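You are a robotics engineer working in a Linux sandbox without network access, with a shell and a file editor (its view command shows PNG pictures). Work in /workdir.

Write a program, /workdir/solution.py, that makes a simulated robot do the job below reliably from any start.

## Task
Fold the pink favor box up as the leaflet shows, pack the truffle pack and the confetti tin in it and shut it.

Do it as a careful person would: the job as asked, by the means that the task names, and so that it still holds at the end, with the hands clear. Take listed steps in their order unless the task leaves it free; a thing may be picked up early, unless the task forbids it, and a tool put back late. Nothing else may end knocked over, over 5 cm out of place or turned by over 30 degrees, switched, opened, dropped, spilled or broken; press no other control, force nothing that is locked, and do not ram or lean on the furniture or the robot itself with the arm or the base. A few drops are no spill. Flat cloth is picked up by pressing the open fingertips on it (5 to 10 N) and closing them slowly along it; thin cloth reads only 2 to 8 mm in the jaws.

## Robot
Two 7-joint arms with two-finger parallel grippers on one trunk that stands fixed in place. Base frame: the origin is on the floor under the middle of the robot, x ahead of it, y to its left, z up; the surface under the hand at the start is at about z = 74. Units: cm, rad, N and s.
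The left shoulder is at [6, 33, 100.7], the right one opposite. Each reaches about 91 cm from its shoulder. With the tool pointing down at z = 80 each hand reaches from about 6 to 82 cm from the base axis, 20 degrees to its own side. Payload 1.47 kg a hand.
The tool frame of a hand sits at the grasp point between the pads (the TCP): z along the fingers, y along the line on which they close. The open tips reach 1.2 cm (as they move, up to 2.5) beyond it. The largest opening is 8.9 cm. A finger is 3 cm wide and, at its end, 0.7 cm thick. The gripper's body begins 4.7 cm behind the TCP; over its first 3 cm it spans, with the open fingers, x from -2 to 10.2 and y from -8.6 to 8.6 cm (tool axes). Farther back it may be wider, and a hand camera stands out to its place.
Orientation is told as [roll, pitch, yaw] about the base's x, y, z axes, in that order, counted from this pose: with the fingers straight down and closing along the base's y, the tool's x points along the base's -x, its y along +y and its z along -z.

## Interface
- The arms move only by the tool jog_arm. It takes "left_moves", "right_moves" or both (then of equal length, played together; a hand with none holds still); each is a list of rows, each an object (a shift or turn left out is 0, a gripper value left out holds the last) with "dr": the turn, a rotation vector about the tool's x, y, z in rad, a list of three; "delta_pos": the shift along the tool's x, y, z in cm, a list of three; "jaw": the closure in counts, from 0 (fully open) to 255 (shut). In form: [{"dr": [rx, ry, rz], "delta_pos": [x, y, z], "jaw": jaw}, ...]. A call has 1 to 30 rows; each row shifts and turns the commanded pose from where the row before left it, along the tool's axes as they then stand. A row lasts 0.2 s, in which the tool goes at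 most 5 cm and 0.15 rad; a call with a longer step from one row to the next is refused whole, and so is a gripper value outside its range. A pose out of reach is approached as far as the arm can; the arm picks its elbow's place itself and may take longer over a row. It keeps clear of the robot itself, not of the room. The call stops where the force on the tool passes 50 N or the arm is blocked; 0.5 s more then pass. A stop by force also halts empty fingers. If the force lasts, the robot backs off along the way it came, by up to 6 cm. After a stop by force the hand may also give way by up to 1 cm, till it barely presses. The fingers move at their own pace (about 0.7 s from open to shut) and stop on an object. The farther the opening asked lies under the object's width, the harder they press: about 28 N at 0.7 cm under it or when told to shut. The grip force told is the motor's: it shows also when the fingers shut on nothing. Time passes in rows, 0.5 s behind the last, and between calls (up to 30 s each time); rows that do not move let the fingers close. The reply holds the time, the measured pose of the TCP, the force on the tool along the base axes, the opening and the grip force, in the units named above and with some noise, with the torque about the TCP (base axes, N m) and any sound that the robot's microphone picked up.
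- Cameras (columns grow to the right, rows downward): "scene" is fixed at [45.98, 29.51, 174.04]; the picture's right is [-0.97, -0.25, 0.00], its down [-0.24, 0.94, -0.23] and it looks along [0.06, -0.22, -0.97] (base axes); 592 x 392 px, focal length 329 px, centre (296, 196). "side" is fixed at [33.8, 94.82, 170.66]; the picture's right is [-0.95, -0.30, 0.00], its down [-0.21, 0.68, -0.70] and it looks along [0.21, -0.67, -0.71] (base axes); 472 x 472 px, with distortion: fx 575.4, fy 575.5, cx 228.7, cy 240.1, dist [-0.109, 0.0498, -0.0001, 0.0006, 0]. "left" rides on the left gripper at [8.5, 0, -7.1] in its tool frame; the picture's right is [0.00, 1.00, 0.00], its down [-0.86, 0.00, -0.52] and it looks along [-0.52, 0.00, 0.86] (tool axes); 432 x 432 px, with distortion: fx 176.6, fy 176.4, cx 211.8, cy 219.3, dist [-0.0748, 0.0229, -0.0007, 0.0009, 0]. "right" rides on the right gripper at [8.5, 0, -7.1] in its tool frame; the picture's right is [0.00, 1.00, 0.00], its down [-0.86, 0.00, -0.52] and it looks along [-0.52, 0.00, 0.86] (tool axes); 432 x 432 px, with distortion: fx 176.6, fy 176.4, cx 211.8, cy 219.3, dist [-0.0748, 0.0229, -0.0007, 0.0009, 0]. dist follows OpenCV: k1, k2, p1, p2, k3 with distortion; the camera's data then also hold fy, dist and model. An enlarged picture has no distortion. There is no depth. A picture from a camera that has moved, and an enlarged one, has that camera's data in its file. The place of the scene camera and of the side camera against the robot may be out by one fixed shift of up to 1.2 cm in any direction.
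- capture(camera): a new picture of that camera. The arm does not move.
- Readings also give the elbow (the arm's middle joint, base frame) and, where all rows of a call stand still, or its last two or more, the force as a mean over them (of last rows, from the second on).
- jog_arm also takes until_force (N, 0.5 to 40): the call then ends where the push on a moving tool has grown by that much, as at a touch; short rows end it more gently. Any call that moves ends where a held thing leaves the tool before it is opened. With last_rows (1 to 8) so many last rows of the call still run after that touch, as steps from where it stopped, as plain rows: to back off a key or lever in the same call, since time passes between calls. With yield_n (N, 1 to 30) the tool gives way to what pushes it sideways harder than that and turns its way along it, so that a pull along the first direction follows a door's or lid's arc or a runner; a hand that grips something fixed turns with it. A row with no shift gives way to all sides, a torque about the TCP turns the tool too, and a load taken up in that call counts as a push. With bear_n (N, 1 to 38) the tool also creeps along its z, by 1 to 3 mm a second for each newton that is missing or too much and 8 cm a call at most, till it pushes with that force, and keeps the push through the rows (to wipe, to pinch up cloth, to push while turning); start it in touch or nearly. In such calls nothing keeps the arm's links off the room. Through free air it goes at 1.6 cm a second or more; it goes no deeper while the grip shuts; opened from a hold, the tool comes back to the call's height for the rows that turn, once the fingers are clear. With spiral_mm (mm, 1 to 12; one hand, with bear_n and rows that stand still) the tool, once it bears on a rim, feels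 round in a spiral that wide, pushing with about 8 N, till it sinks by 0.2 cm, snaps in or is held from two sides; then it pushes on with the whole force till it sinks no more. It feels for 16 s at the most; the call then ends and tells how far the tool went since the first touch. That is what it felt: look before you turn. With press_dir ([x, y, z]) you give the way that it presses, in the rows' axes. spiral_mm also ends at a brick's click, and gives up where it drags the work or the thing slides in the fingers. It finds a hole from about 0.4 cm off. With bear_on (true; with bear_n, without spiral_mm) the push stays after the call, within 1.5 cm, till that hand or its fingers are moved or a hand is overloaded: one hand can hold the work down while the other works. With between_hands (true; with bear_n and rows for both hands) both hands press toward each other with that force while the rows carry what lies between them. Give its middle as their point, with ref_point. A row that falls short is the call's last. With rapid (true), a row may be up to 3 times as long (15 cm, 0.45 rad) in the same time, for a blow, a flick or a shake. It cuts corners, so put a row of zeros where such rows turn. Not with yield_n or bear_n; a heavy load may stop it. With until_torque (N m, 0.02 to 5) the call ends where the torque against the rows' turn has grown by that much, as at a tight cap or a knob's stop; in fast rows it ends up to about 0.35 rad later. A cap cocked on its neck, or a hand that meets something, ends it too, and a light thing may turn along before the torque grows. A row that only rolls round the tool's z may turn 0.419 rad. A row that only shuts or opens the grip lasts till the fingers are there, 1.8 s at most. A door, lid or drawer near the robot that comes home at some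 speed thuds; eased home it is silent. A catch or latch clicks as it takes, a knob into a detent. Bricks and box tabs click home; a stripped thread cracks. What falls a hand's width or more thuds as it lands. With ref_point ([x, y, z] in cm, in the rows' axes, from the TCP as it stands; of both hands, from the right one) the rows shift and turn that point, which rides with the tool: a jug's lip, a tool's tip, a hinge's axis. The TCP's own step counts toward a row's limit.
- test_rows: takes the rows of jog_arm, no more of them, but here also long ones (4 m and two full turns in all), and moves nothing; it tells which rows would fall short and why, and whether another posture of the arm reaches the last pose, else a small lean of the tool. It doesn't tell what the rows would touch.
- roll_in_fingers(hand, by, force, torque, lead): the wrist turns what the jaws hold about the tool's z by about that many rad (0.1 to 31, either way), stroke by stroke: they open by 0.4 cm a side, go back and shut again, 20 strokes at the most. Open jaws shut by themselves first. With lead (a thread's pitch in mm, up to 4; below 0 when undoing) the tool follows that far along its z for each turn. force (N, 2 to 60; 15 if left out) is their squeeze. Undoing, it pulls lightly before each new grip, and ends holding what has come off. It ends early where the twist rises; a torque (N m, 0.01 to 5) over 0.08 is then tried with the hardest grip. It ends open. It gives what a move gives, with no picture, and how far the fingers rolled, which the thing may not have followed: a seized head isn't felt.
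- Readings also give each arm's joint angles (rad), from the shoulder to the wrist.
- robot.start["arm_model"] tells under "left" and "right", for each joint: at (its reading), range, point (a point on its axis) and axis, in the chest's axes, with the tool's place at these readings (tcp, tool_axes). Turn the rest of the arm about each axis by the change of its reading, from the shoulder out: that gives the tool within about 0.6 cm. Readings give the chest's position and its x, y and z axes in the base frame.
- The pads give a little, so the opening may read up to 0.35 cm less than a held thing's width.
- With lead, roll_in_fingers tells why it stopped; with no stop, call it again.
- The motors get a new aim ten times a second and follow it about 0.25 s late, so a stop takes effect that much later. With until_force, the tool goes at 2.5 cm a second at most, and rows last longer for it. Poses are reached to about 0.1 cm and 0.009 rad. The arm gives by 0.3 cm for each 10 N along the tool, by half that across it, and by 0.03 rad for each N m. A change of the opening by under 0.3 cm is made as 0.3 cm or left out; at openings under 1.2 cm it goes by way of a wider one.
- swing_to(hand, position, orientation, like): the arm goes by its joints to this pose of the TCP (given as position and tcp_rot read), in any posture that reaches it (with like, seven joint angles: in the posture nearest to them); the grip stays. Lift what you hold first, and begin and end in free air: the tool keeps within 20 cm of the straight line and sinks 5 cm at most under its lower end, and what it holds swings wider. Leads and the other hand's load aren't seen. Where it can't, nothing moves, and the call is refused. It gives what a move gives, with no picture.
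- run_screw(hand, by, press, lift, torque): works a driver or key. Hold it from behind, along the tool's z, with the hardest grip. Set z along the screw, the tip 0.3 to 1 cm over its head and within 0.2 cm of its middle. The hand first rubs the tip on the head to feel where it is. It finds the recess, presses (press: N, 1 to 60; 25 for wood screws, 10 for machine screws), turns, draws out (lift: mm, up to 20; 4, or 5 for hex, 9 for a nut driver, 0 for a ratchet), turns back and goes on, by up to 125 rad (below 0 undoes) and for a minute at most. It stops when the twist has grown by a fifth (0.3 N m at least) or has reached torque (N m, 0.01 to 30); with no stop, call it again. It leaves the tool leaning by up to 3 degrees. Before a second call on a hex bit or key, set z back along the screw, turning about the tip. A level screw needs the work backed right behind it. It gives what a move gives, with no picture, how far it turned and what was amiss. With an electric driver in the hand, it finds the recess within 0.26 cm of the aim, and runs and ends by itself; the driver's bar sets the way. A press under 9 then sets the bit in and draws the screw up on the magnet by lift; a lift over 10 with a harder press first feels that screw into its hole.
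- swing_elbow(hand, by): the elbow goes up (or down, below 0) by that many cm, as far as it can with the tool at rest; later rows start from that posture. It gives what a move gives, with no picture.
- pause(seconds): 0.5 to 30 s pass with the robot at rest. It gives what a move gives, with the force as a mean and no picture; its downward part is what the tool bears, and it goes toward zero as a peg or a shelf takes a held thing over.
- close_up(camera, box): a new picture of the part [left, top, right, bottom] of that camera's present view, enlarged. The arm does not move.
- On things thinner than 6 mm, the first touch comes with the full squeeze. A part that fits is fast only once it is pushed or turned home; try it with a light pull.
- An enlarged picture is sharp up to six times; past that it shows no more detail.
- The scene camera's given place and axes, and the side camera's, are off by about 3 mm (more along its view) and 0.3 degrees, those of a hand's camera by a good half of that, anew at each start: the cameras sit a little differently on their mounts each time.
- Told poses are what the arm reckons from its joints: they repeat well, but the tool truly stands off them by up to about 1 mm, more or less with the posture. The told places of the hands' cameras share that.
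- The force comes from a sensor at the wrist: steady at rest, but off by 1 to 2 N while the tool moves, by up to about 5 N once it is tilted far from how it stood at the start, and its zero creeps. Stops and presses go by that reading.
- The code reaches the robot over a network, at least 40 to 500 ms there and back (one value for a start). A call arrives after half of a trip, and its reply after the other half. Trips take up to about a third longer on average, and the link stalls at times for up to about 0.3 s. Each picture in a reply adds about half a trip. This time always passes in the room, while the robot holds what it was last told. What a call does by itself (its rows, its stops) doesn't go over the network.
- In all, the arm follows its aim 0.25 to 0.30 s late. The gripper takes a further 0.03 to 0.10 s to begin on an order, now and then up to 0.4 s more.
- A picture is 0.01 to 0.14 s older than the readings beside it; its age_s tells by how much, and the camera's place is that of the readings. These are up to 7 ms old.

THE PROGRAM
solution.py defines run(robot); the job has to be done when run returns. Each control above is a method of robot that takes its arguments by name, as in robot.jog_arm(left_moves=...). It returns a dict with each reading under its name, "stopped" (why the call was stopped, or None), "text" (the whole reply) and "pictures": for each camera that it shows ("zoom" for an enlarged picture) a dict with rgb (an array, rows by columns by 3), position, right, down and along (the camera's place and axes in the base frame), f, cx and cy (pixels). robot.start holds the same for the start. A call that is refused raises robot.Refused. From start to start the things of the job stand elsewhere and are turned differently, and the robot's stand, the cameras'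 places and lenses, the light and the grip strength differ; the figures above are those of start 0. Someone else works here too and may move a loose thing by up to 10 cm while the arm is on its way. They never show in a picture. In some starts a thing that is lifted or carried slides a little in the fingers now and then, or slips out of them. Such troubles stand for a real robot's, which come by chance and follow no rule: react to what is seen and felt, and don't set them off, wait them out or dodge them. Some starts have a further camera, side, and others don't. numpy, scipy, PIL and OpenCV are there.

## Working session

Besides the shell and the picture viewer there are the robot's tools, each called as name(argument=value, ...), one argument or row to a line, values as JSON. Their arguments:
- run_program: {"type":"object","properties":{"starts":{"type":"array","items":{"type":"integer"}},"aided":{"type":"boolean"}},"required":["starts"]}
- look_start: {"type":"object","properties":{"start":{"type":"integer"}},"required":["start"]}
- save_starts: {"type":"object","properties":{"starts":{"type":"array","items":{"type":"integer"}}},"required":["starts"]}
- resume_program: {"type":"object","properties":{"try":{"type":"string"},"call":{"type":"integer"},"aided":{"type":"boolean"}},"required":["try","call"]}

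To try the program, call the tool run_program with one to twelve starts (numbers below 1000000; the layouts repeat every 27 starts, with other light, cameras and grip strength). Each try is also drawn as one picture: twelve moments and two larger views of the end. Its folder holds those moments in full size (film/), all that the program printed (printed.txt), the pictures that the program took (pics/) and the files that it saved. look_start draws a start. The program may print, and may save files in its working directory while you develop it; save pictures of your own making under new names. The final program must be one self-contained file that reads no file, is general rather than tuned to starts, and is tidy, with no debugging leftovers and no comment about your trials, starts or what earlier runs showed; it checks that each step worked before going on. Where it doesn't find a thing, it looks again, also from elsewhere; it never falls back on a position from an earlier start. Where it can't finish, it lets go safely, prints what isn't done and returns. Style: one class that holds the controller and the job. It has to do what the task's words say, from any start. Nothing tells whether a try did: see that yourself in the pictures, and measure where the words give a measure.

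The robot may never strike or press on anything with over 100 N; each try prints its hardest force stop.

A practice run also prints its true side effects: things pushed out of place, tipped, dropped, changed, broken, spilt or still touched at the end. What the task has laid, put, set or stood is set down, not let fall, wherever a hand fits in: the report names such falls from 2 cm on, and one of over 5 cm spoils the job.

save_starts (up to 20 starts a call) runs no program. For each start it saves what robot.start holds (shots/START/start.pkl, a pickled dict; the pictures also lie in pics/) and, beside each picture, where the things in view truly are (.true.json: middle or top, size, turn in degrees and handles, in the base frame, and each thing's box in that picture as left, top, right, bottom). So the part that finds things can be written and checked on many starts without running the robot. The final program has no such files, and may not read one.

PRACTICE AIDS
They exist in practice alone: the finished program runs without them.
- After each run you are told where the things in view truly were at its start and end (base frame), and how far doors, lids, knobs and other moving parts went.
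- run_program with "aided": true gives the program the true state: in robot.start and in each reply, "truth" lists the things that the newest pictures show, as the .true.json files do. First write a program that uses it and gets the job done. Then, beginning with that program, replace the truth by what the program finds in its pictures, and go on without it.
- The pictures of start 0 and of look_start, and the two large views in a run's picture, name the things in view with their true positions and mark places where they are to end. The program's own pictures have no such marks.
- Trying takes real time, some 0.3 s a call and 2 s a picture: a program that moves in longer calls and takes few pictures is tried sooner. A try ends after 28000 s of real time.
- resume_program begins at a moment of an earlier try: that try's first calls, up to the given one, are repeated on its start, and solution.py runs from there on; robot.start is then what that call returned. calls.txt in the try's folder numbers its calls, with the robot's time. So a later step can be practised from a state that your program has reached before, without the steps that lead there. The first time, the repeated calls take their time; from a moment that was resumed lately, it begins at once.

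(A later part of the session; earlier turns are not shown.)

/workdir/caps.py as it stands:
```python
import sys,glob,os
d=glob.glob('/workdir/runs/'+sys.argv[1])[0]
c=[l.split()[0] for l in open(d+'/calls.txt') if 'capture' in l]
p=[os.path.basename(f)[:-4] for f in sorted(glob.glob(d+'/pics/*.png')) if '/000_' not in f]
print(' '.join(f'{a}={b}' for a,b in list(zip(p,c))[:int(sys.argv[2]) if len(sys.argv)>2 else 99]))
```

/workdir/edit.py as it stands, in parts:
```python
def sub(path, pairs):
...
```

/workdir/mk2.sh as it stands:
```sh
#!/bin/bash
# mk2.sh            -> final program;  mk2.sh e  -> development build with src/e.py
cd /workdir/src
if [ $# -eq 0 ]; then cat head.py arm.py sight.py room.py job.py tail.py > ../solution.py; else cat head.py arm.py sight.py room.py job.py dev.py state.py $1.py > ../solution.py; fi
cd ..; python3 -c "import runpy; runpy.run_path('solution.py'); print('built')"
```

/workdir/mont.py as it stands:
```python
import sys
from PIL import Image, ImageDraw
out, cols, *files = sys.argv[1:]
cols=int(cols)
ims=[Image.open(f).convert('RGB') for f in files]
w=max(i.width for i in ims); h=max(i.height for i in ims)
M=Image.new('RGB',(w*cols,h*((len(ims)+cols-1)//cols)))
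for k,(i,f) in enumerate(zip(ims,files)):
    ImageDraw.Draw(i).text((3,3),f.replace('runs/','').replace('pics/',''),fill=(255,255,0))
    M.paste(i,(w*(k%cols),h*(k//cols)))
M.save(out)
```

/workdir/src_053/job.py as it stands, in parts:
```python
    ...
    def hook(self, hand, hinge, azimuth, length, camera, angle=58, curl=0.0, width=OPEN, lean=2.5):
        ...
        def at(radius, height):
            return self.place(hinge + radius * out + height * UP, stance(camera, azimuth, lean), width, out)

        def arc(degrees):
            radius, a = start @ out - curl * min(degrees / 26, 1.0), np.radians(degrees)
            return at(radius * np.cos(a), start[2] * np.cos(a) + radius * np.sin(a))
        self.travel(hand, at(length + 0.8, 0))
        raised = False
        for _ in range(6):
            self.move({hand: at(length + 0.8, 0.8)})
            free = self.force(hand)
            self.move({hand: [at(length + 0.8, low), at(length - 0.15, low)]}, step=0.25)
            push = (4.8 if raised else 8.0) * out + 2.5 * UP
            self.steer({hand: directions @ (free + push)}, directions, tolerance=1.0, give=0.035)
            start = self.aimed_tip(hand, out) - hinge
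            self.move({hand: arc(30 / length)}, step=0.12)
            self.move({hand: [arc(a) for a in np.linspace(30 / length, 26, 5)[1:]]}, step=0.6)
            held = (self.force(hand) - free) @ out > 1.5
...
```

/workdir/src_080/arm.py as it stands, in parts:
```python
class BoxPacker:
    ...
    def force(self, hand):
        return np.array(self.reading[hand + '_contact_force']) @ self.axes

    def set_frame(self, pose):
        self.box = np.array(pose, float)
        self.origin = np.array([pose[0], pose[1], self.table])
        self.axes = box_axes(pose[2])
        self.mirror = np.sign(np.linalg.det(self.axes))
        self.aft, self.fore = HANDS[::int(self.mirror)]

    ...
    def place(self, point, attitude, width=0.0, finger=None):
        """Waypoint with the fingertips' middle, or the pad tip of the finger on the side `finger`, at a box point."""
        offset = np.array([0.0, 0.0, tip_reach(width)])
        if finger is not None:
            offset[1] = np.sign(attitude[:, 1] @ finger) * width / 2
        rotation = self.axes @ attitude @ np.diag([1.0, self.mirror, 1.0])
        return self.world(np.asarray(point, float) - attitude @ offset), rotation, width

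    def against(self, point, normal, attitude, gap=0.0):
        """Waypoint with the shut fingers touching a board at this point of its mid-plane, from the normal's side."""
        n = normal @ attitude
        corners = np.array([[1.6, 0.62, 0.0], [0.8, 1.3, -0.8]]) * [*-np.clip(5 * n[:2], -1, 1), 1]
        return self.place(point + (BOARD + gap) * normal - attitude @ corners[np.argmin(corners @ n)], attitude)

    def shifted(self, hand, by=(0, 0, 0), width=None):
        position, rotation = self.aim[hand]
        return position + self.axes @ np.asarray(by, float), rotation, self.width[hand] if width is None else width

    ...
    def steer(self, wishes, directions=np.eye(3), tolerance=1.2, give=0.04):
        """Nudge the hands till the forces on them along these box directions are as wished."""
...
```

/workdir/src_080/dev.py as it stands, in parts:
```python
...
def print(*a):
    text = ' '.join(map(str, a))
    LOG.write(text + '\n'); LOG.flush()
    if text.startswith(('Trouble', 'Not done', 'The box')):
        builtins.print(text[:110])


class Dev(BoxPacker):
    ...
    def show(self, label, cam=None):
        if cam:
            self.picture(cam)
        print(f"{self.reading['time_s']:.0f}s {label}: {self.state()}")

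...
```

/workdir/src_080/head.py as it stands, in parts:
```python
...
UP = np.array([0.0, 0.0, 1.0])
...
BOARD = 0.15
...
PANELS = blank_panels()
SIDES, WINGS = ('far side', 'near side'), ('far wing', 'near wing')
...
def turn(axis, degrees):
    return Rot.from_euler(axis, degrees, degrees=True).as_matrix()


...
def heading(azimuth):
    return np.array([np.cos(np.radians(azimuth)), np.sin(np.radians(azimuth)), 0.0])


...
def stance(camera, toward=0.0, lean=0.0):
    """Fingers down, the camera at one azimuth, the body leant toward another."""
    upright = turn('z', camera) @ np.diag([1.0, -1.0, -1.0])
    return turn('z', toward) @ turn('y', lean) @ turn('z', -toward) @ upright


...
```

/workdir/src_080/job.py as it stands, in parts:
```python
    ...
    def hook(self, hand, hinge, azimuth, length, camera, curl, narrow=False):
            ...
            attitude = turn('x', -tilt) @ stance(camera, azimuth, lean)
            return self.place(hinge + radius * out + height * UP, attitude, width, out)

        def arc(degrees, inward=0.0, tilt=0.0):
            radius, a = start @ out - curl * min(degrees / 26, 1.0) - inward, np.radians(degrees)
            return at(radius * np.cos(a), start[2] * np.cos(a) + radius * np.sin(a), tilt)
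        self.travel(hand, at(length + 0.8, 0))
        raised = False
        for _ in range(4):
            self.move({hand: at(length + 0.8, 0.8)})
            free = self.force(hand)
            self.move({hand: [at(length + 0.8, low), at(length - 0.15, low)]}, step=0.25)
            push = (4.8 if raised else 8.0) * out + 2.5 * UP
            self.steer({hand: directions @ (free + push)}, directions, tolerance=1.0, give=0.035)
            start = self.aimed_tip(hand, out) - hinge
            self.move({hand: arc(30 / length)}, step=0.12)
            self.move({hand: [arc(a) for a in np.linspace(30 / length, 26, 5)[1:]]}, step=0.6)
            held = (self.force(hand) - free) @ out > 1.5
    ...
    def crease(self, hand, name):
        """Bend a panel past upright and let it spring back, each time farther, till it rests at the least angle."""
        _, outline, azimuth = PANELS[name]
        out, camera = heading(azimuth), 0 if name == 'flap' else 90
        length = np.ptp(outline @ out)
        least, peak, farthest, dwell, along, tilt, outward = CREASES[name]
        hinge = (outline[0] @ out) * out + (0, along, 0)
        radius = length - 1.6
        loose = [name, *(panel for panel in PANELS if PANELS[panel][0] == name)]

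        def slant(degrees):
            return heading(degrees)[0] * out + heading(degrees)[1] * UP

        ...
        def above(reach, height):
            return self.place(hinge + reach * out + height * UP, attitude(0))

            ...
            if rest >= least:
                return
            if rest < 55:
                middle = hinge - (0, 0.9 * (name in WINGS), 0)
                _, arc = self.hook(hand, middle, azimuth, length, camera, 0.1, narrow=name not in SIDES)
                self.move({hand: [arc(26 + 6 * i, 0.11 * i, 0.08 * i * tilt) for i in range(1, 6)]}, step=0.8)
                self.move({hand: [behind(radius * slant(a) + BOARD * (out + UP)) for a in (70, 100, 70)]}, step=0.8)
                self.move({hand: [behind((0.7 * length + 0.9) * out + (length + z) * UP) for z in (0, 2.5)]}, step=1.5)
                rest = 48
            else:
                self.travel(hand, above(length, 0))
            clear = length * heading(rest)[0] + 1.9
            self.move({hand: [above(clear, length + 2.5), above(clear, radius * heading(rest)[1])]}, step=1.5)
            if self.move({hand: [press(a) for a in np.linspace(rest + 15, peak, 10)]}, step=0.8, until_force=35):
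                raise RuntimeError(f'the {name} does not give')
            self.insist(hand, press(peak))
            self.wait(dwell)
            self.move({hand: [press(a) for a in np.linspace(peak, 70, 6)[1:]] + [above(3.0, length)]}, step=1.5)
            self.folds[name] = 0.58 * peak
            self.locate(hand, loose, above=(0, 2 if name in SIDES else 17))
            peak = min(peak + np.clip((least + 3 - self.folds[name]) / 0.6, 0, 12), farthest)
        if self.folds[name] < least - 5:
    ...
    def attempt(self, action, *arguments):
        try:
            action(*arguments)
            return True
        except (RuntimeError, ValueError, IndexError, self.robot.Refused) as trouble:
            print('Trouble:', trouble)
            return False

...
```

resume_program(
  try="080_start98",
  call=451,
)

```text
start 98: the program ran to its end; ended at 967 s after 0 calls; force stops 0; side effects: favor lid is still touched; favor flap is still touched; picture: runs/081_start98/film.png
truly, at the start (base frame, cm): pink favor box middle [64.0, -14.9, 74.1], turned -3.0 degrees; truffle pack middle [62.8, -39.7, 74.9], turned 158.0 degrees; pink favor box inside top [64.0, -14.8, 74.3], turned -3.0 degrees; confetti tin middle [61.2, 20.1, 74.9], turned 177.0 degrees; pink favor box left lid wing middle [54.7, 4.4, 74.1], turned to 0.0 degrees (shut 90.0, open 0.0); pink favor box left back ear middle [53.0, -5.1, 74.1], turned to 0.0 degrees (shut 90.0, open 0.0); pink favor box lid middle [65.0, 3.6, 74.1], turned to -0.0 degrees (shut 90.0, open 0.0); pink favor box left front ear middle [51.9, -23.5, 74.1], turned to -0.0 degrees (shut 90.0, open 0.0); pink favor box lid flap middle [65.5, 12.1, 74.1], turned to -0.0 degrees (shut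 90.0, open 0.0); pink favor box left side middle [52.5, -14.3, 74.1], turned to -0.0 degrees (shut 90.0, open 0.0); pink favor box back wall middle [64.5, -5.4, 74.1], turned to -0.0 degrees (shut 90.0, open 0.0); pink favor box inner wall middle [63.1, -30.8, 74.1], turned to -0.0 degrees (shut 90.0, open 0.0); pink favor box wall top middle [63.2, -27.6, 74.1], turned to -0.0 degrees (shut 90.0, open 0.0); pink favor box front wall middle [63.4, -24.5, 74.1], turned to -0.0 degrees (shut 90.0, open 0.0); coupe glass middle [64.1, -51.6, 78.4], turned -90.0 degrees; pink favor box right lid wing middle [75.3, 3.3, 74.1], turned to 0.0 degrees (shut 90.0, open 0.0)
truly, at the end (base frame, cm): pink favor box middle [57.2, -3.1, 75.3], turned 0.0 degrees; truffle pack middle [62.8, -39.7, 74.9], turned 158.0 degrees; pink favor box inside top [57.2, -2.9, 75.5], turned 0.0 degrees; confetti tin middle [76.2, 24.9, 74.9], turned 177.0 degrees; pink favor box lid flap middle [57.1, 22.8, 76.1], turned to 56.3 degrees (shut 90.0, open 0.0); pink favor box lid middle [57.1, 15.3, 74.1], turned to 1.4 degrees (shut 90.0, open 0.0); pink favor box back wall middle [57.2, 6.3, 74.2], turned to 7.6 degrees (shut 90.0, open 0.0); pink favor box left back ear middle [51.4, 4.0, 77.2], turned to 81.3 degrees (shut 90.0, open 0.0); pink favor box right back ear middle [63.0, 4.0, 77.2], turned to 82.9 degrees (shut 90.0, open 0.0); pink favor box right lid wing middle [67.5, 15.7, 74.2], turned to 0.2 degrees (shut 90.0, open 0.0); pink favor box left lid wing middle [46.8, 15.6, 74.2], turned to 0.3 degrees (shut 90.0, open 0.0); pink favor box right side middle [65.9, -2.6, 78.2], turned to 89.0 degrees (shut 90.0, open 0.0); pink favor box left side middle [48.5, -2.7, 78.2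], turned to 88.8 degrees (shut 90.0, open 0.0); pink favor box inner wall middle [57.2, -8.5, 79.2], turned to 98.2 degrees (shut 90.0, open 0.0); pink favor box wall top middle [57.2, -8.5, 82.0], turned to 81.0 degrees (shut 90.0, open 0.0); pink favor box front wall middle [57.2, -9.3, 79.2], turned to 89.6 degrees (shut 90.0, open 0.0)
truly, parts that move: pink favor box left lid wing turns from 90 (shut) to 0 (open) degrees: 0 at the start, 0 to 0.3 on the way, 0.3 at the end; pink favor box left back ear turns from 90 (shut) to 0 (open) degrees: 0 at the start, -36.1 to 143.3 on the way, 81.3 at the end; pink favor box lid turns from 90 (shut) to 0 (open) degrees: -0 at the start, -0.4 to 20.4 on the way, 1.4 at the end; pink favor box left front ear turns from 90 (shut) to 0 (open) degrees: -0 at the start, -27.9 to 144.3 on the way, 89.6 at the end; pink favor box lid flap turns from 90 (shut) to 0 (open) degrees: -0 at the start, -0 to 70.1 on the way, 56.3 at the end; pink favor box left side turns from 90 (shut) to 0 (open) degrees: -0 at the start, -1.3 to 148.6 on the way, 88.8 at the end; pink favor box back wall turns from 90 (shut) to 0 (open) degrees: -0 at the start, -1.2 to 77.7 on the way, 7.6 at the end; pink favor box inner wall turns from 90 (shut) to 0 (open) degrees: -0 at the start, -0.6 to 109.1 on the way, 98.2 at the end
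stopped in row 8 (left hand): the force on the tool changed by as much as was asked; the commanded pose now lies on the row's line, as far along as the tool got
time_s: 967.4
left_position: [57.21, 25.94, 79.01]
left_tcp_rot: [0.633, 0.01, -3.131]
left_contact_force: [-1.9, 1.5, 1.9]
left_ft_torque: [0.04, -0.15, 0.09]
left_gripper_width: 0.0
left_grip_force: 16.9
left_joint angles: [-0.265, 0.489, 0.206, 2.018, 0.754, 0.841, -0.642]
left_elbow: [23.9, 36.8, 124.21]
right_position: [57.23, 12.09, 77.12]
right_tcp_rot: [0.03, 0.632, -1.557]
right_contact_force: [-1.1, -1.4, 4.8]
right_ft_torque: [-0.13, 0.06, 0.01]
right_gripper_width: 0.0
right_grip_force: 19.2
right_joint angles: [0.428, 0.81, 0.264, 1.62, 0.768, 0.464, -1.651]
right_elbow: [27.9, -21.5, 117.17]
left joints allow a turn about the tool's z of: [3.665, -3.84]
chest position: [-0.02, 0.0, 100.72]
chest axes: [[1.0, 0.0, 0.0001], [0.0, 1.0, 0.0], [-0.0001, 0.0, 1.0]]
stopped in row 8 (left hand): the force on the tool changed by as much as was asked; the commanded pose now lies on the row's line, as far along as the tool got
```

```bash
cd /workdir; sed -n 435,467p runs/080_start39/calls.txt | tr '\n' ';'; echo; cat solution.py; python3 mont.py tmp/a.png 4 runs/080_start39/pics/{418_left,449_left,485_left,517_right,530_left,569_left,577_right,669_right}.png
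```

```text
435 853.5 s capture;436 856.2 s swing_to;437 857.4 s jog_arm;438 859.0 s jog_arm;439 861.2 s jog_arm;440 862.0 s jog_arm;441 862.8 s jog_arm;442 863.6 s jog_arm;443 864.4 s jog_arm;444 865.8 s jog_arm;445 867.2 s jog_arm;446 868.2 s jog_arm;447 869.0 s jog_arm;448 871.2 s jog_arm;449 872.0 s jog_arm;450 873.6 s jog_arm;451 875.0 s jog_arm;452 877.1 s jog_arm;453 879.5 s jog_arm;454 881.1 s jog_arm;455 883.7 s jog_arm;456 886.7 s jog_arm;457 889.0 s jog_arm;458 890.2 s jog_arm;459 894.0 s swing_to;460 895.8 s jog_arm;461 896.9 s jog_arm;462 898.3 s jog_arm;463 900.5 s swing_to;464 904.2 s swing_to;465 905.2 s pause;466 905.3 s capture;467 909.0 s swing_to;
def run(robot):
    print(robot.start.get('stopped'))
    print(robot.start['text'][:1500])
```

View /workdir/tmp/a.png

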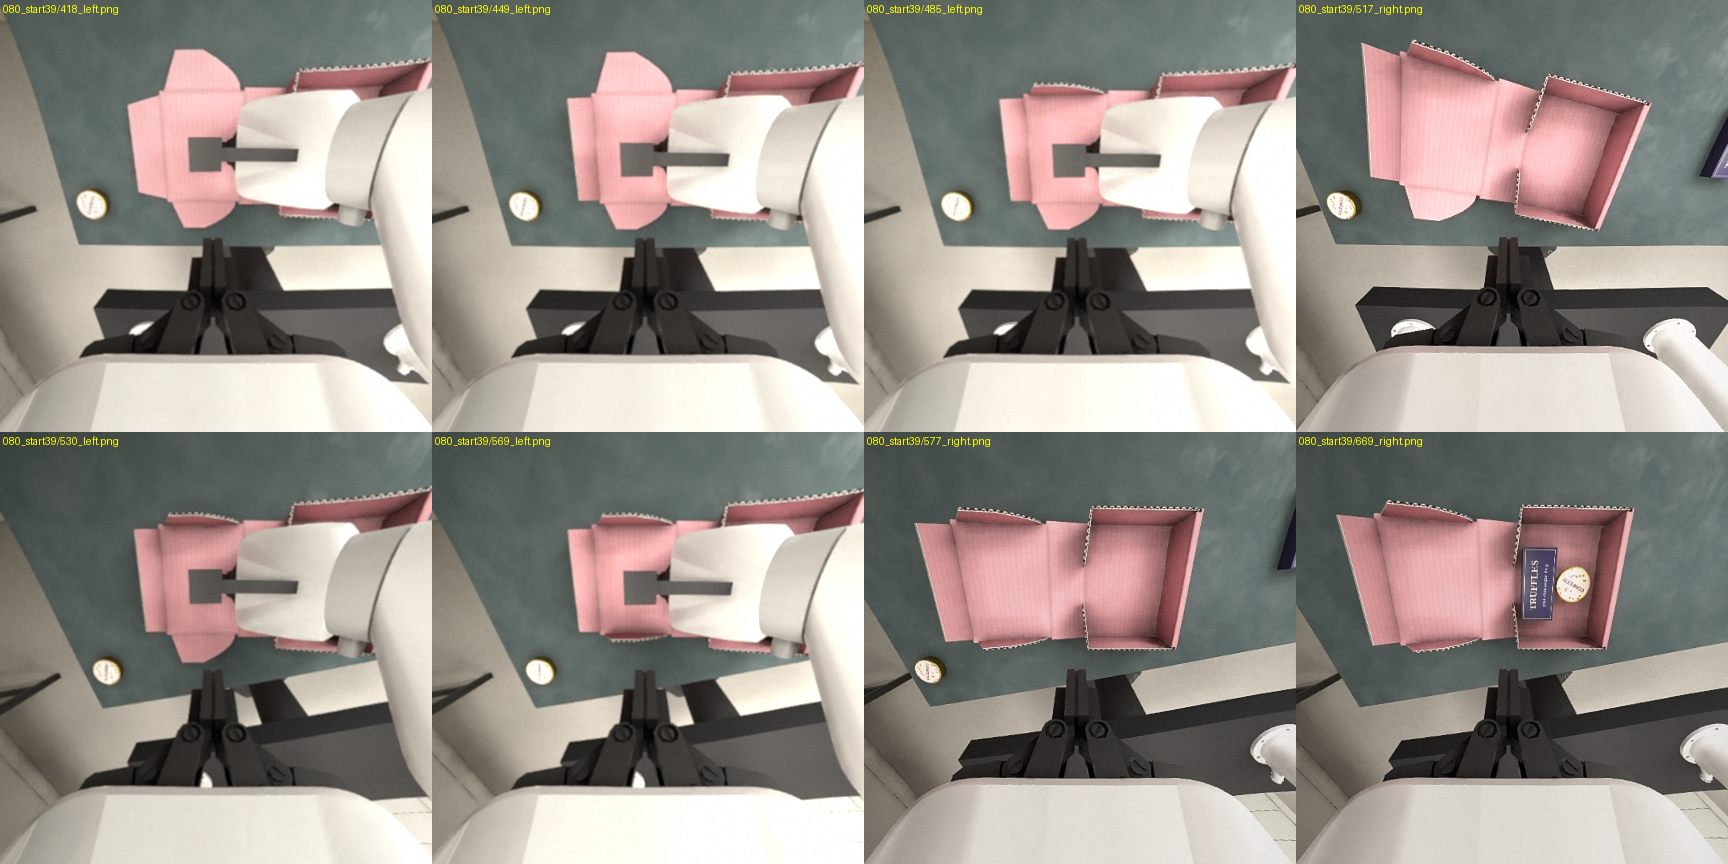

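```bash
cd /workdir && python3 - <<'EOF'
from edit import sub
sub('src/job.py', [("""            clear = length * heading(rest)[0] + 1.9
            self.move({hand: [above(clear, length + 2.5), above(clear, radius * heading(rest)[1])]}, step=1.5)
""", """            reach, height, _ = length * heading(rest)
            self.move({hand: [above(reach + 1.9, length + 2.5), above(reach + 1.9, height - 2.5)]}, step=1.5)
"""), ('''till it rests at the least angle."""
        _, outline, azimuth = PANELS[name]''', '''till it rests at the least angle.

        The shut fingers come in low, so that the panel's edge meets the flat of their rib and not the step at its end."""
        _, outline, azimuth = PANELS[name]''')])
EOF
cat > src/g.py <<'EOF'


def run(robot):
    j = Dev(robot)
    j.set_frame((57.15, -3.19, 0.0)); j.edge = 42.5
    j.folds.update({n: 90.0 for n in PANELS if 'front' in n or 'ear' in n.split() or n in (*SIDES, 'rim', 'inner')}, base=8.0, flap=45.0)
    hand = 'left'
    j.move({hand: j.shifted(hand, (0, 2.5, 0))}, step=0.8)
    j.touch['right'] = j.shifted('right', 0.3 * UP)
    j.steer({'right': (0, 0, 25)}, give=0.05)
    j.show('rest', hand)
    out, hinge, radius = heading(90), np.array([0, 24.65, 0]), 3.25
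    att = turn('x', -35) @ stance(0, 90, 0)
    slant = lambda d: heading(d)[0] * out + heading(d)[1] * UP
    goal = j.against(hinge + BOARD * UP + radius * slant(63), slant(-27), att)
    for height in (2.41, 1.1, 2.41, 1.1):
        start = j.place(hinge + 5.15 * out + height * UP, att)
        j.move({hand: start}, step=0.8)
        free, fs = j.force(hand), []
        for t in np.linspace(0, 1, 9)[1:]:
            j.move({hand: (start[0] + t * (goal[0] - start[0]), goal[1], 0.0)}, step=0.5)
            fs.append(round(float(np.linalg.norm(j.force(hand) - free)), 1))
            if fs[-1] > 14:
                break
        j.show(f'height {height} forces {fs}', hand)
        j.move({hand: start}, step=0.8)
        j.show('back', hand)
    j.move({hand: j.shifted(hand, 8 * UP)})
    move = j.move

    def logged(paths, step=4.0, *a, **k):
        if k.get('until_force') == 35:
            j.show('before press', hand)
            first, free, fs = paths[hand][0], j.force(hand), []
            p0 = j.aim[hand][0]
            for t in np.linspace(0, 1, 7)[1:]:
                move({hand: (p0 + t * (first[0] - p0), first[1], 0.0)}, 0.5)
                fs.append(round(float(np.linalg.norm(j.force(hand) - free)), 1))
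            print('   approach forces', fs)
        return move(paths, step, *a, **k)
    j.move = logged
    for name in (*WINGS, 'flap'):
        j.attempt(j.crease, hand, name)
EOF
./mk2.sh g && awk 'length>120' src/job.py
```

```text
built
        The shut fingers come in low, so that the panel's edge meets the flat of their rib and not the step at its end."""
```

resume_program(
  try="080_start98",
  call=451,
  aided=true,
)

```text
start 98: the program ran to its end; ended at 1226 s after 211 calls; force stops 0; side effects: favor lid is still touched; picture: runs/082_start98/film.png
truly, at the start (base frame, cm): pink favor box middle [64.0, -14.9, 74.1], turned -3.0 degrees; truffle pack middle [62.8, -39.7, 74.9], turned 158.0 degrees; pink favor box inside top [64.0, -14.8, 74.3], turned -3.0 degrees; confetti tin middle [61.2, 20.1, 74.9], turned 177.0 degrees; pink favor box left lid wing middle [54.7, 4.4, 74.1], turned to 0.0 degrees (shut 90.0, open 0.0); pink favor box left back ear middle [53.0, -5.1, 74.1], turned to 0.0 degrees (shut 90.0, open 0.0); pink favor box lid middle [65.0, 3.6, 74.1], turned to -0.0 degrees (shut 90.0, open 0.0); pink favor box left front ear middle [51.9, -23.5, 74.1], turned to -0.0 degrees (shut 90.0, open 0.0); pink favor box lid flap middle [65.5, 12.1, 74.1], turned to -0.0 degrees (shut 90.0, open 0.0); pink favor box left side middle [52.5, -14.3, 74.1], turned to -0.0 degrees (shut 90.0, open 0.0); pink favor box back wall middle [64.5, -5.4, 74.1], turned to -0.0 degrees (shut 90.0, open 0.0); pink favor box inner wall middle [63.1, -30.8, 74.1], turned to -0.0 degrees (shut 90.0, open 0.0); pink favor box wall top middle [63.2, -27.6, 74.1], turned to -0.0 degrees (shut 90.0, open 0.0); pink favor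 box front wall middle [63.4, -24.5, 74.1], turned to -0.0 degrees (shut 90.0, open 0.0); coupe glass middle [64.1, -51.6, 78.4], turned -90.0 degrees; pink favor box right lid wing middle [75.3, 3.3, 74.1], turned to 0.0 degrees (shut 90.0, open 0.0)
truly, at the end (base frame, cm): pink favor box middle [57.2, -3.1, 75.3], turned 0.0 degrees; truffle pack middle [62.8, -39.7, 74.9], turned 158.0 degrees; confetti tin middle [76.2, 24.9, 74.9], turned 177.0 degrees; pink favor box lid middle [57.1, 15.3, 74.1], turned to 1.4 degrees (shut 90.0, open 0.0); pink favor box back wall middle [57.2, 6.3, 74.2], turned to 7.6 degrees (shut 90.0, open 0.0); pink favor box right lid wing middle [65.2, 15.7, 76.3], turned to 93.2 degrees (shut 90.0, open 0.0); pink favor box left lid wing middle [49.0, 15.6, 76.3], turned to 92.4 degrees (shut 90.0, open 0.0); pink favor box left back ear middle [51.4, 4.0, 77.1], turned to 81.2 degrees (shut 90.0, open 0.0); pink favor box right back ear middle [63.0, 4.0, 77.1], turned to 82.8 degrees (shut 90.0, open 0.0); pink favor box lid flap middle [57.1, 22.4, 76.3], turned to 66.5 degrees (shut 90.0, open 0.0); pink favor box right side middle [65.9, -2.6, 78.2], turned to 89.0 degrees (shut 90.0, open 0.0); pink favor box left side middle [48.5, -2.7, 78.2], turned to 88.8 degrees (shut 90.0, open 0.0); pink favor box inner wall middle [57.3, -8.5, 79.2], turned to 98.2 degrees (shut 90.0, open 0.0); pink favor box wall top middle [57.2, -8.5, 82.0], turned to 81.0 degrees (shut 90.0, open 0.0); pink favor box front wall middle [57.3, -9.3, 79.2], turned to 89.6 degrees (shut 90.0, open 0.0); pink favor box right front ear middle [63.0, -8.9, 79.2], turned to 89.6 degrees (shut 90.0, open 0.0)
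truly, parts that move: pink favor box left lid wing turns from 90 (shut) to 0 (open) degrees: 0 at the start, -0.1 to 154.9 on the way, 92.4 at the end; pink favor box left back ear turns from 90 (shut) to 0 (open) degrees: 0 at the start, 0 to 81.3 on the way, 81.2 at the end; pink favor box lid turns from 90 (shut) to 0 (open) degrees: -0 at the start, -0 to 1.4 on the way, 1.4 at the end; pink favor box left front ear turns from 90 (shut) to 0 (open) degrees: -0 at the start, -0 to -0 on the way, -0 at the end; pink favor box lid flap turns from 90 (shut) to 0 (open) degrees: -0 at the start, -0 to 120.6 on the way, 66.5 at the end; pink favor box left side turns from 90 (shut) to 0 (open) degrees: -0 at the start, -0 to 88.8 on the way, 88.8 at the end; pink favor box back wall turns from 90 (shut) to 0 (open) degrees: -0 at the start, -0 to 7.6 on the way, 7.6 at the end; pink favor box inner wall turns from 90 (shut) to 0 (open) degrees: -0 at the start, -0 to 98.2 on the way, 98.2 at the end
```

```bash
cd /workdir; cat runs/082_start98/log.txt | cut -c1-220
```

```text
974s rest: bw=8 fw=90 iw=98 lbe=81 ls=89 ld=1 lf=45 rbe=83 rs=89 wt=81 err [-0.05 -0.09  0.  ] tilt 9
980s height 2.41 forces [0.3, 0.2, 3.9, 10.3, 17.8]: lf=47 err [-0.05 -0.09  0.  ] tilt 9
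981s back: lf=45 err [-0.05 -0.09  0.  ] tilt 9
989s height 1.1 forces [0.7, 0.3, 0.2, 0.5, 0.7, 1.0, 1.6, 2.1]: lf=65 err [-0.05 -0.09  0.  ] tilt 9
990s back: lf=45 err [-0.05 -0.09  0.  ] tilt 9
996s height 2.41 forces [0.4, 0.1, 5.8, 10.5, 16.8]: lf=48 err [-0.05 -0.09  0.  ] tilt 9
997s back: lf=45 err [-0.05 -0.09  0.  ] tilt 9
1005s height 1.1 forces [0.4, 0.4, 0.5, 0.8, 0.8, 0.9, 1.5, 2.3]: lf=65 err [-0.05 -0.09  0.  ] tilt 9
1006s back: lf=45 err [-0.05 -0.09  0.  ] tilt 9
1049s before press: rlw=45 err [-0.05 -0.09  0.  ] tilt 9
   approach forces [1.3, 1.4, 1.2, 1.5, 1.6, 1.4]
1058s peak F [-1. -1.  3.]: rlw=156 err [-0.05 -0.09  0.  ] tilt 9
1076s see#11 0.65 FW=91: rfe=90 rlw=93 err [-0.27 -0.16  0.19] tilt 9
1108s before press: llw=43 err [-0.27 -0.16  0.19] tilt 9
   approach forces [1.5, 2.4, 2.2, 2.6, 1.8, 2.1]
1120s peak F [-2.  2.  2.]: llw=155 err [-0.27 -0.16  0.19] tilt 9
1138s see#14 0.66 NW=90: llw=92 err [-0.29 -0.15  0.16] tilt 9
1208s before press: lf=46 err [-0.29 -0.15  0.16] tilt 9
   approach forces [0.2, 0.5, 0.6, 0.6, 1.2, 2.0]
1216s peak F [-2.  3.  1.]: lf=120 err [-0.29 -0.15  0.16] tilt 9
1226s see#17 0.66 F=65: lf=66 err [-0.27 -0.14  0.18] tilt 9
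```

```bash
cd /workdir && python3 - <<'EOF'
from edit import sub
sub('src/job.py', [("""            self.move({hand: [above(reach + 1.9, length + 2.5), above(reach + 1.9, height - 2.5)]}, step=1.5)
""", """            self.move({hand: [above(reach + 1.9, z) for z in (length + 2.5, max(height - 2.5, 1.1))]}, step=1.5)
"""), ("""The shut fingers come in low, so that the panel's edge meets the flat of their rib and not the step at its end.""",
 """The shut fingers come in low, so that the panel's edge meets the flat of their rib, not the step at its end."""),
 ("""                rest = 48
""", """                rest = 48 if name in SIDES else 42
""")])
EOF
./mk2.sh && awk 'length>120' solution.py
python3 caps.py 080_start87; ls runs/080_start87/pics/*.png | tail -24 | head -20 > /tmp/l; python3 mont.py tmp/a.png 5 $(cat /tmp/l)
```

```text
built
005_scene=3 010_right=7 014_right=10 020_left=15 025_right=19 046_right=35 050_right=38 054_right=41 057_right=44 063_left=48 066_left=51 070_left=54 075_right=58 090_right=71 135_right=109 173_right=142 188_right=155 208_right=173 231_right=194 247_left=209 271_left=230 288_left=246 316_left=273 349_left=304 356_left=311 371_left=325 403_right=355 435_right=386 467_right=417 502_right=450 509_left=457 522_right=469 525_right=472 528_right=475 533_right=480 544_right=491 547_right=494 550_right=497 556_right=502 566_right=512 569_right=515 572_right=518 577_right=523 593_right=538 598_left=543 601_left=546 604_left=549 609_left=554 624_left=568 627_left=571 651_right=594 654_right=597
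```

View /workdir/tmp/a.png

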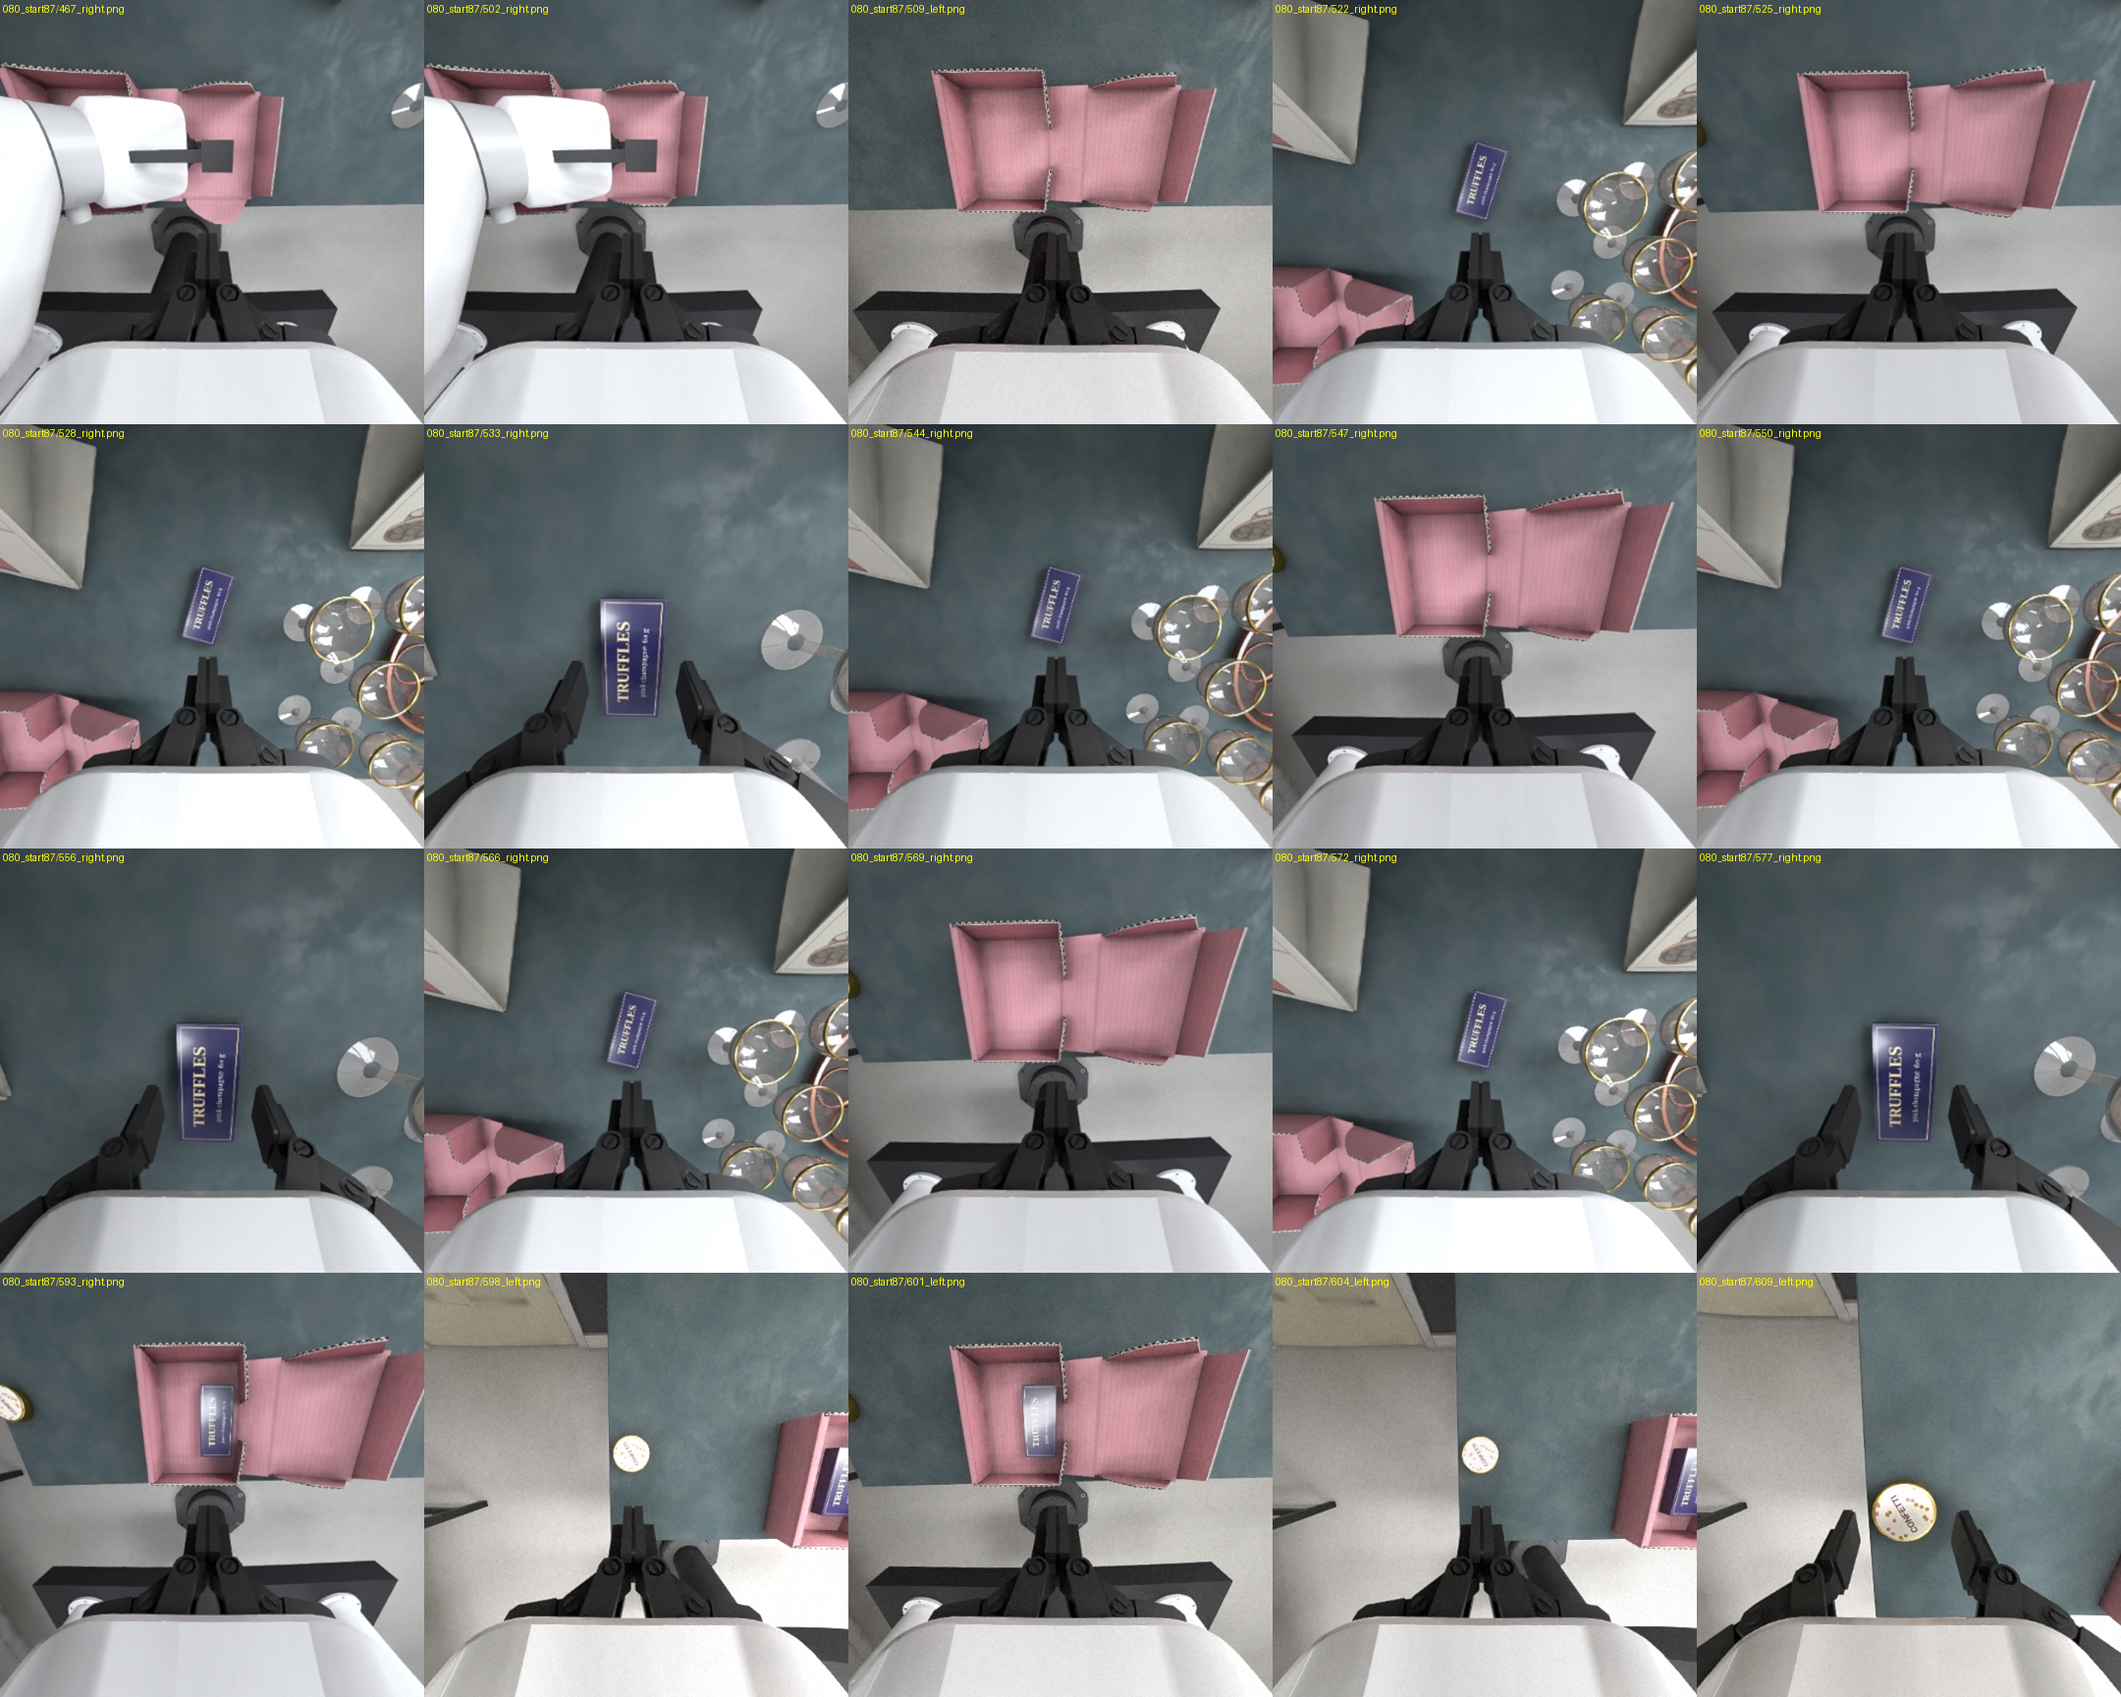

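```bash
cd /workdir && python3 - <<'EOF'
from edit import sub
sub('src/job.py', [("""            for _ in range(4):
                if self.attempt(step):""", """            for _ in range(6):
                if self.attempt(step):""")])
EOF
./mk2.sh && diff /tmp/final_080.py solution.py; rm -rf src_083 && cp -r src src_083
```

```text
built
1008c1008,1010
<         """Bend a panel past upright and let it spring back, each time farther, till it rests at the least angle."""
---
>         """Bend a panel past upright and let it spring back, each time farther, till it rests at the least angle.
> 
>         The shut fingers come in low, so that the panel's edge meets the flat of their rib, not the step at its end."""
1042c1044
<                 rest = 48
---
>                 rest = 48 if name in SIDES else 42
1045,1046c1047,1048
<             clear = length * heading(rest)[0] + 1.9
<             self.move({hand: [above(clear, length + 2.5), above(clear, radius * heading(rest)[1])]}, step=1.5)
---
>             reach, height, _ = length * heading(rest)
>             self.move({hand: [above(reach + 1.9, z) for z in (length + 2.5, max(height - 2.5, 1.1))]}, step=1.5)
1380c1382
<             for _ in range(4):
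---
>             for _ in range(6):
```

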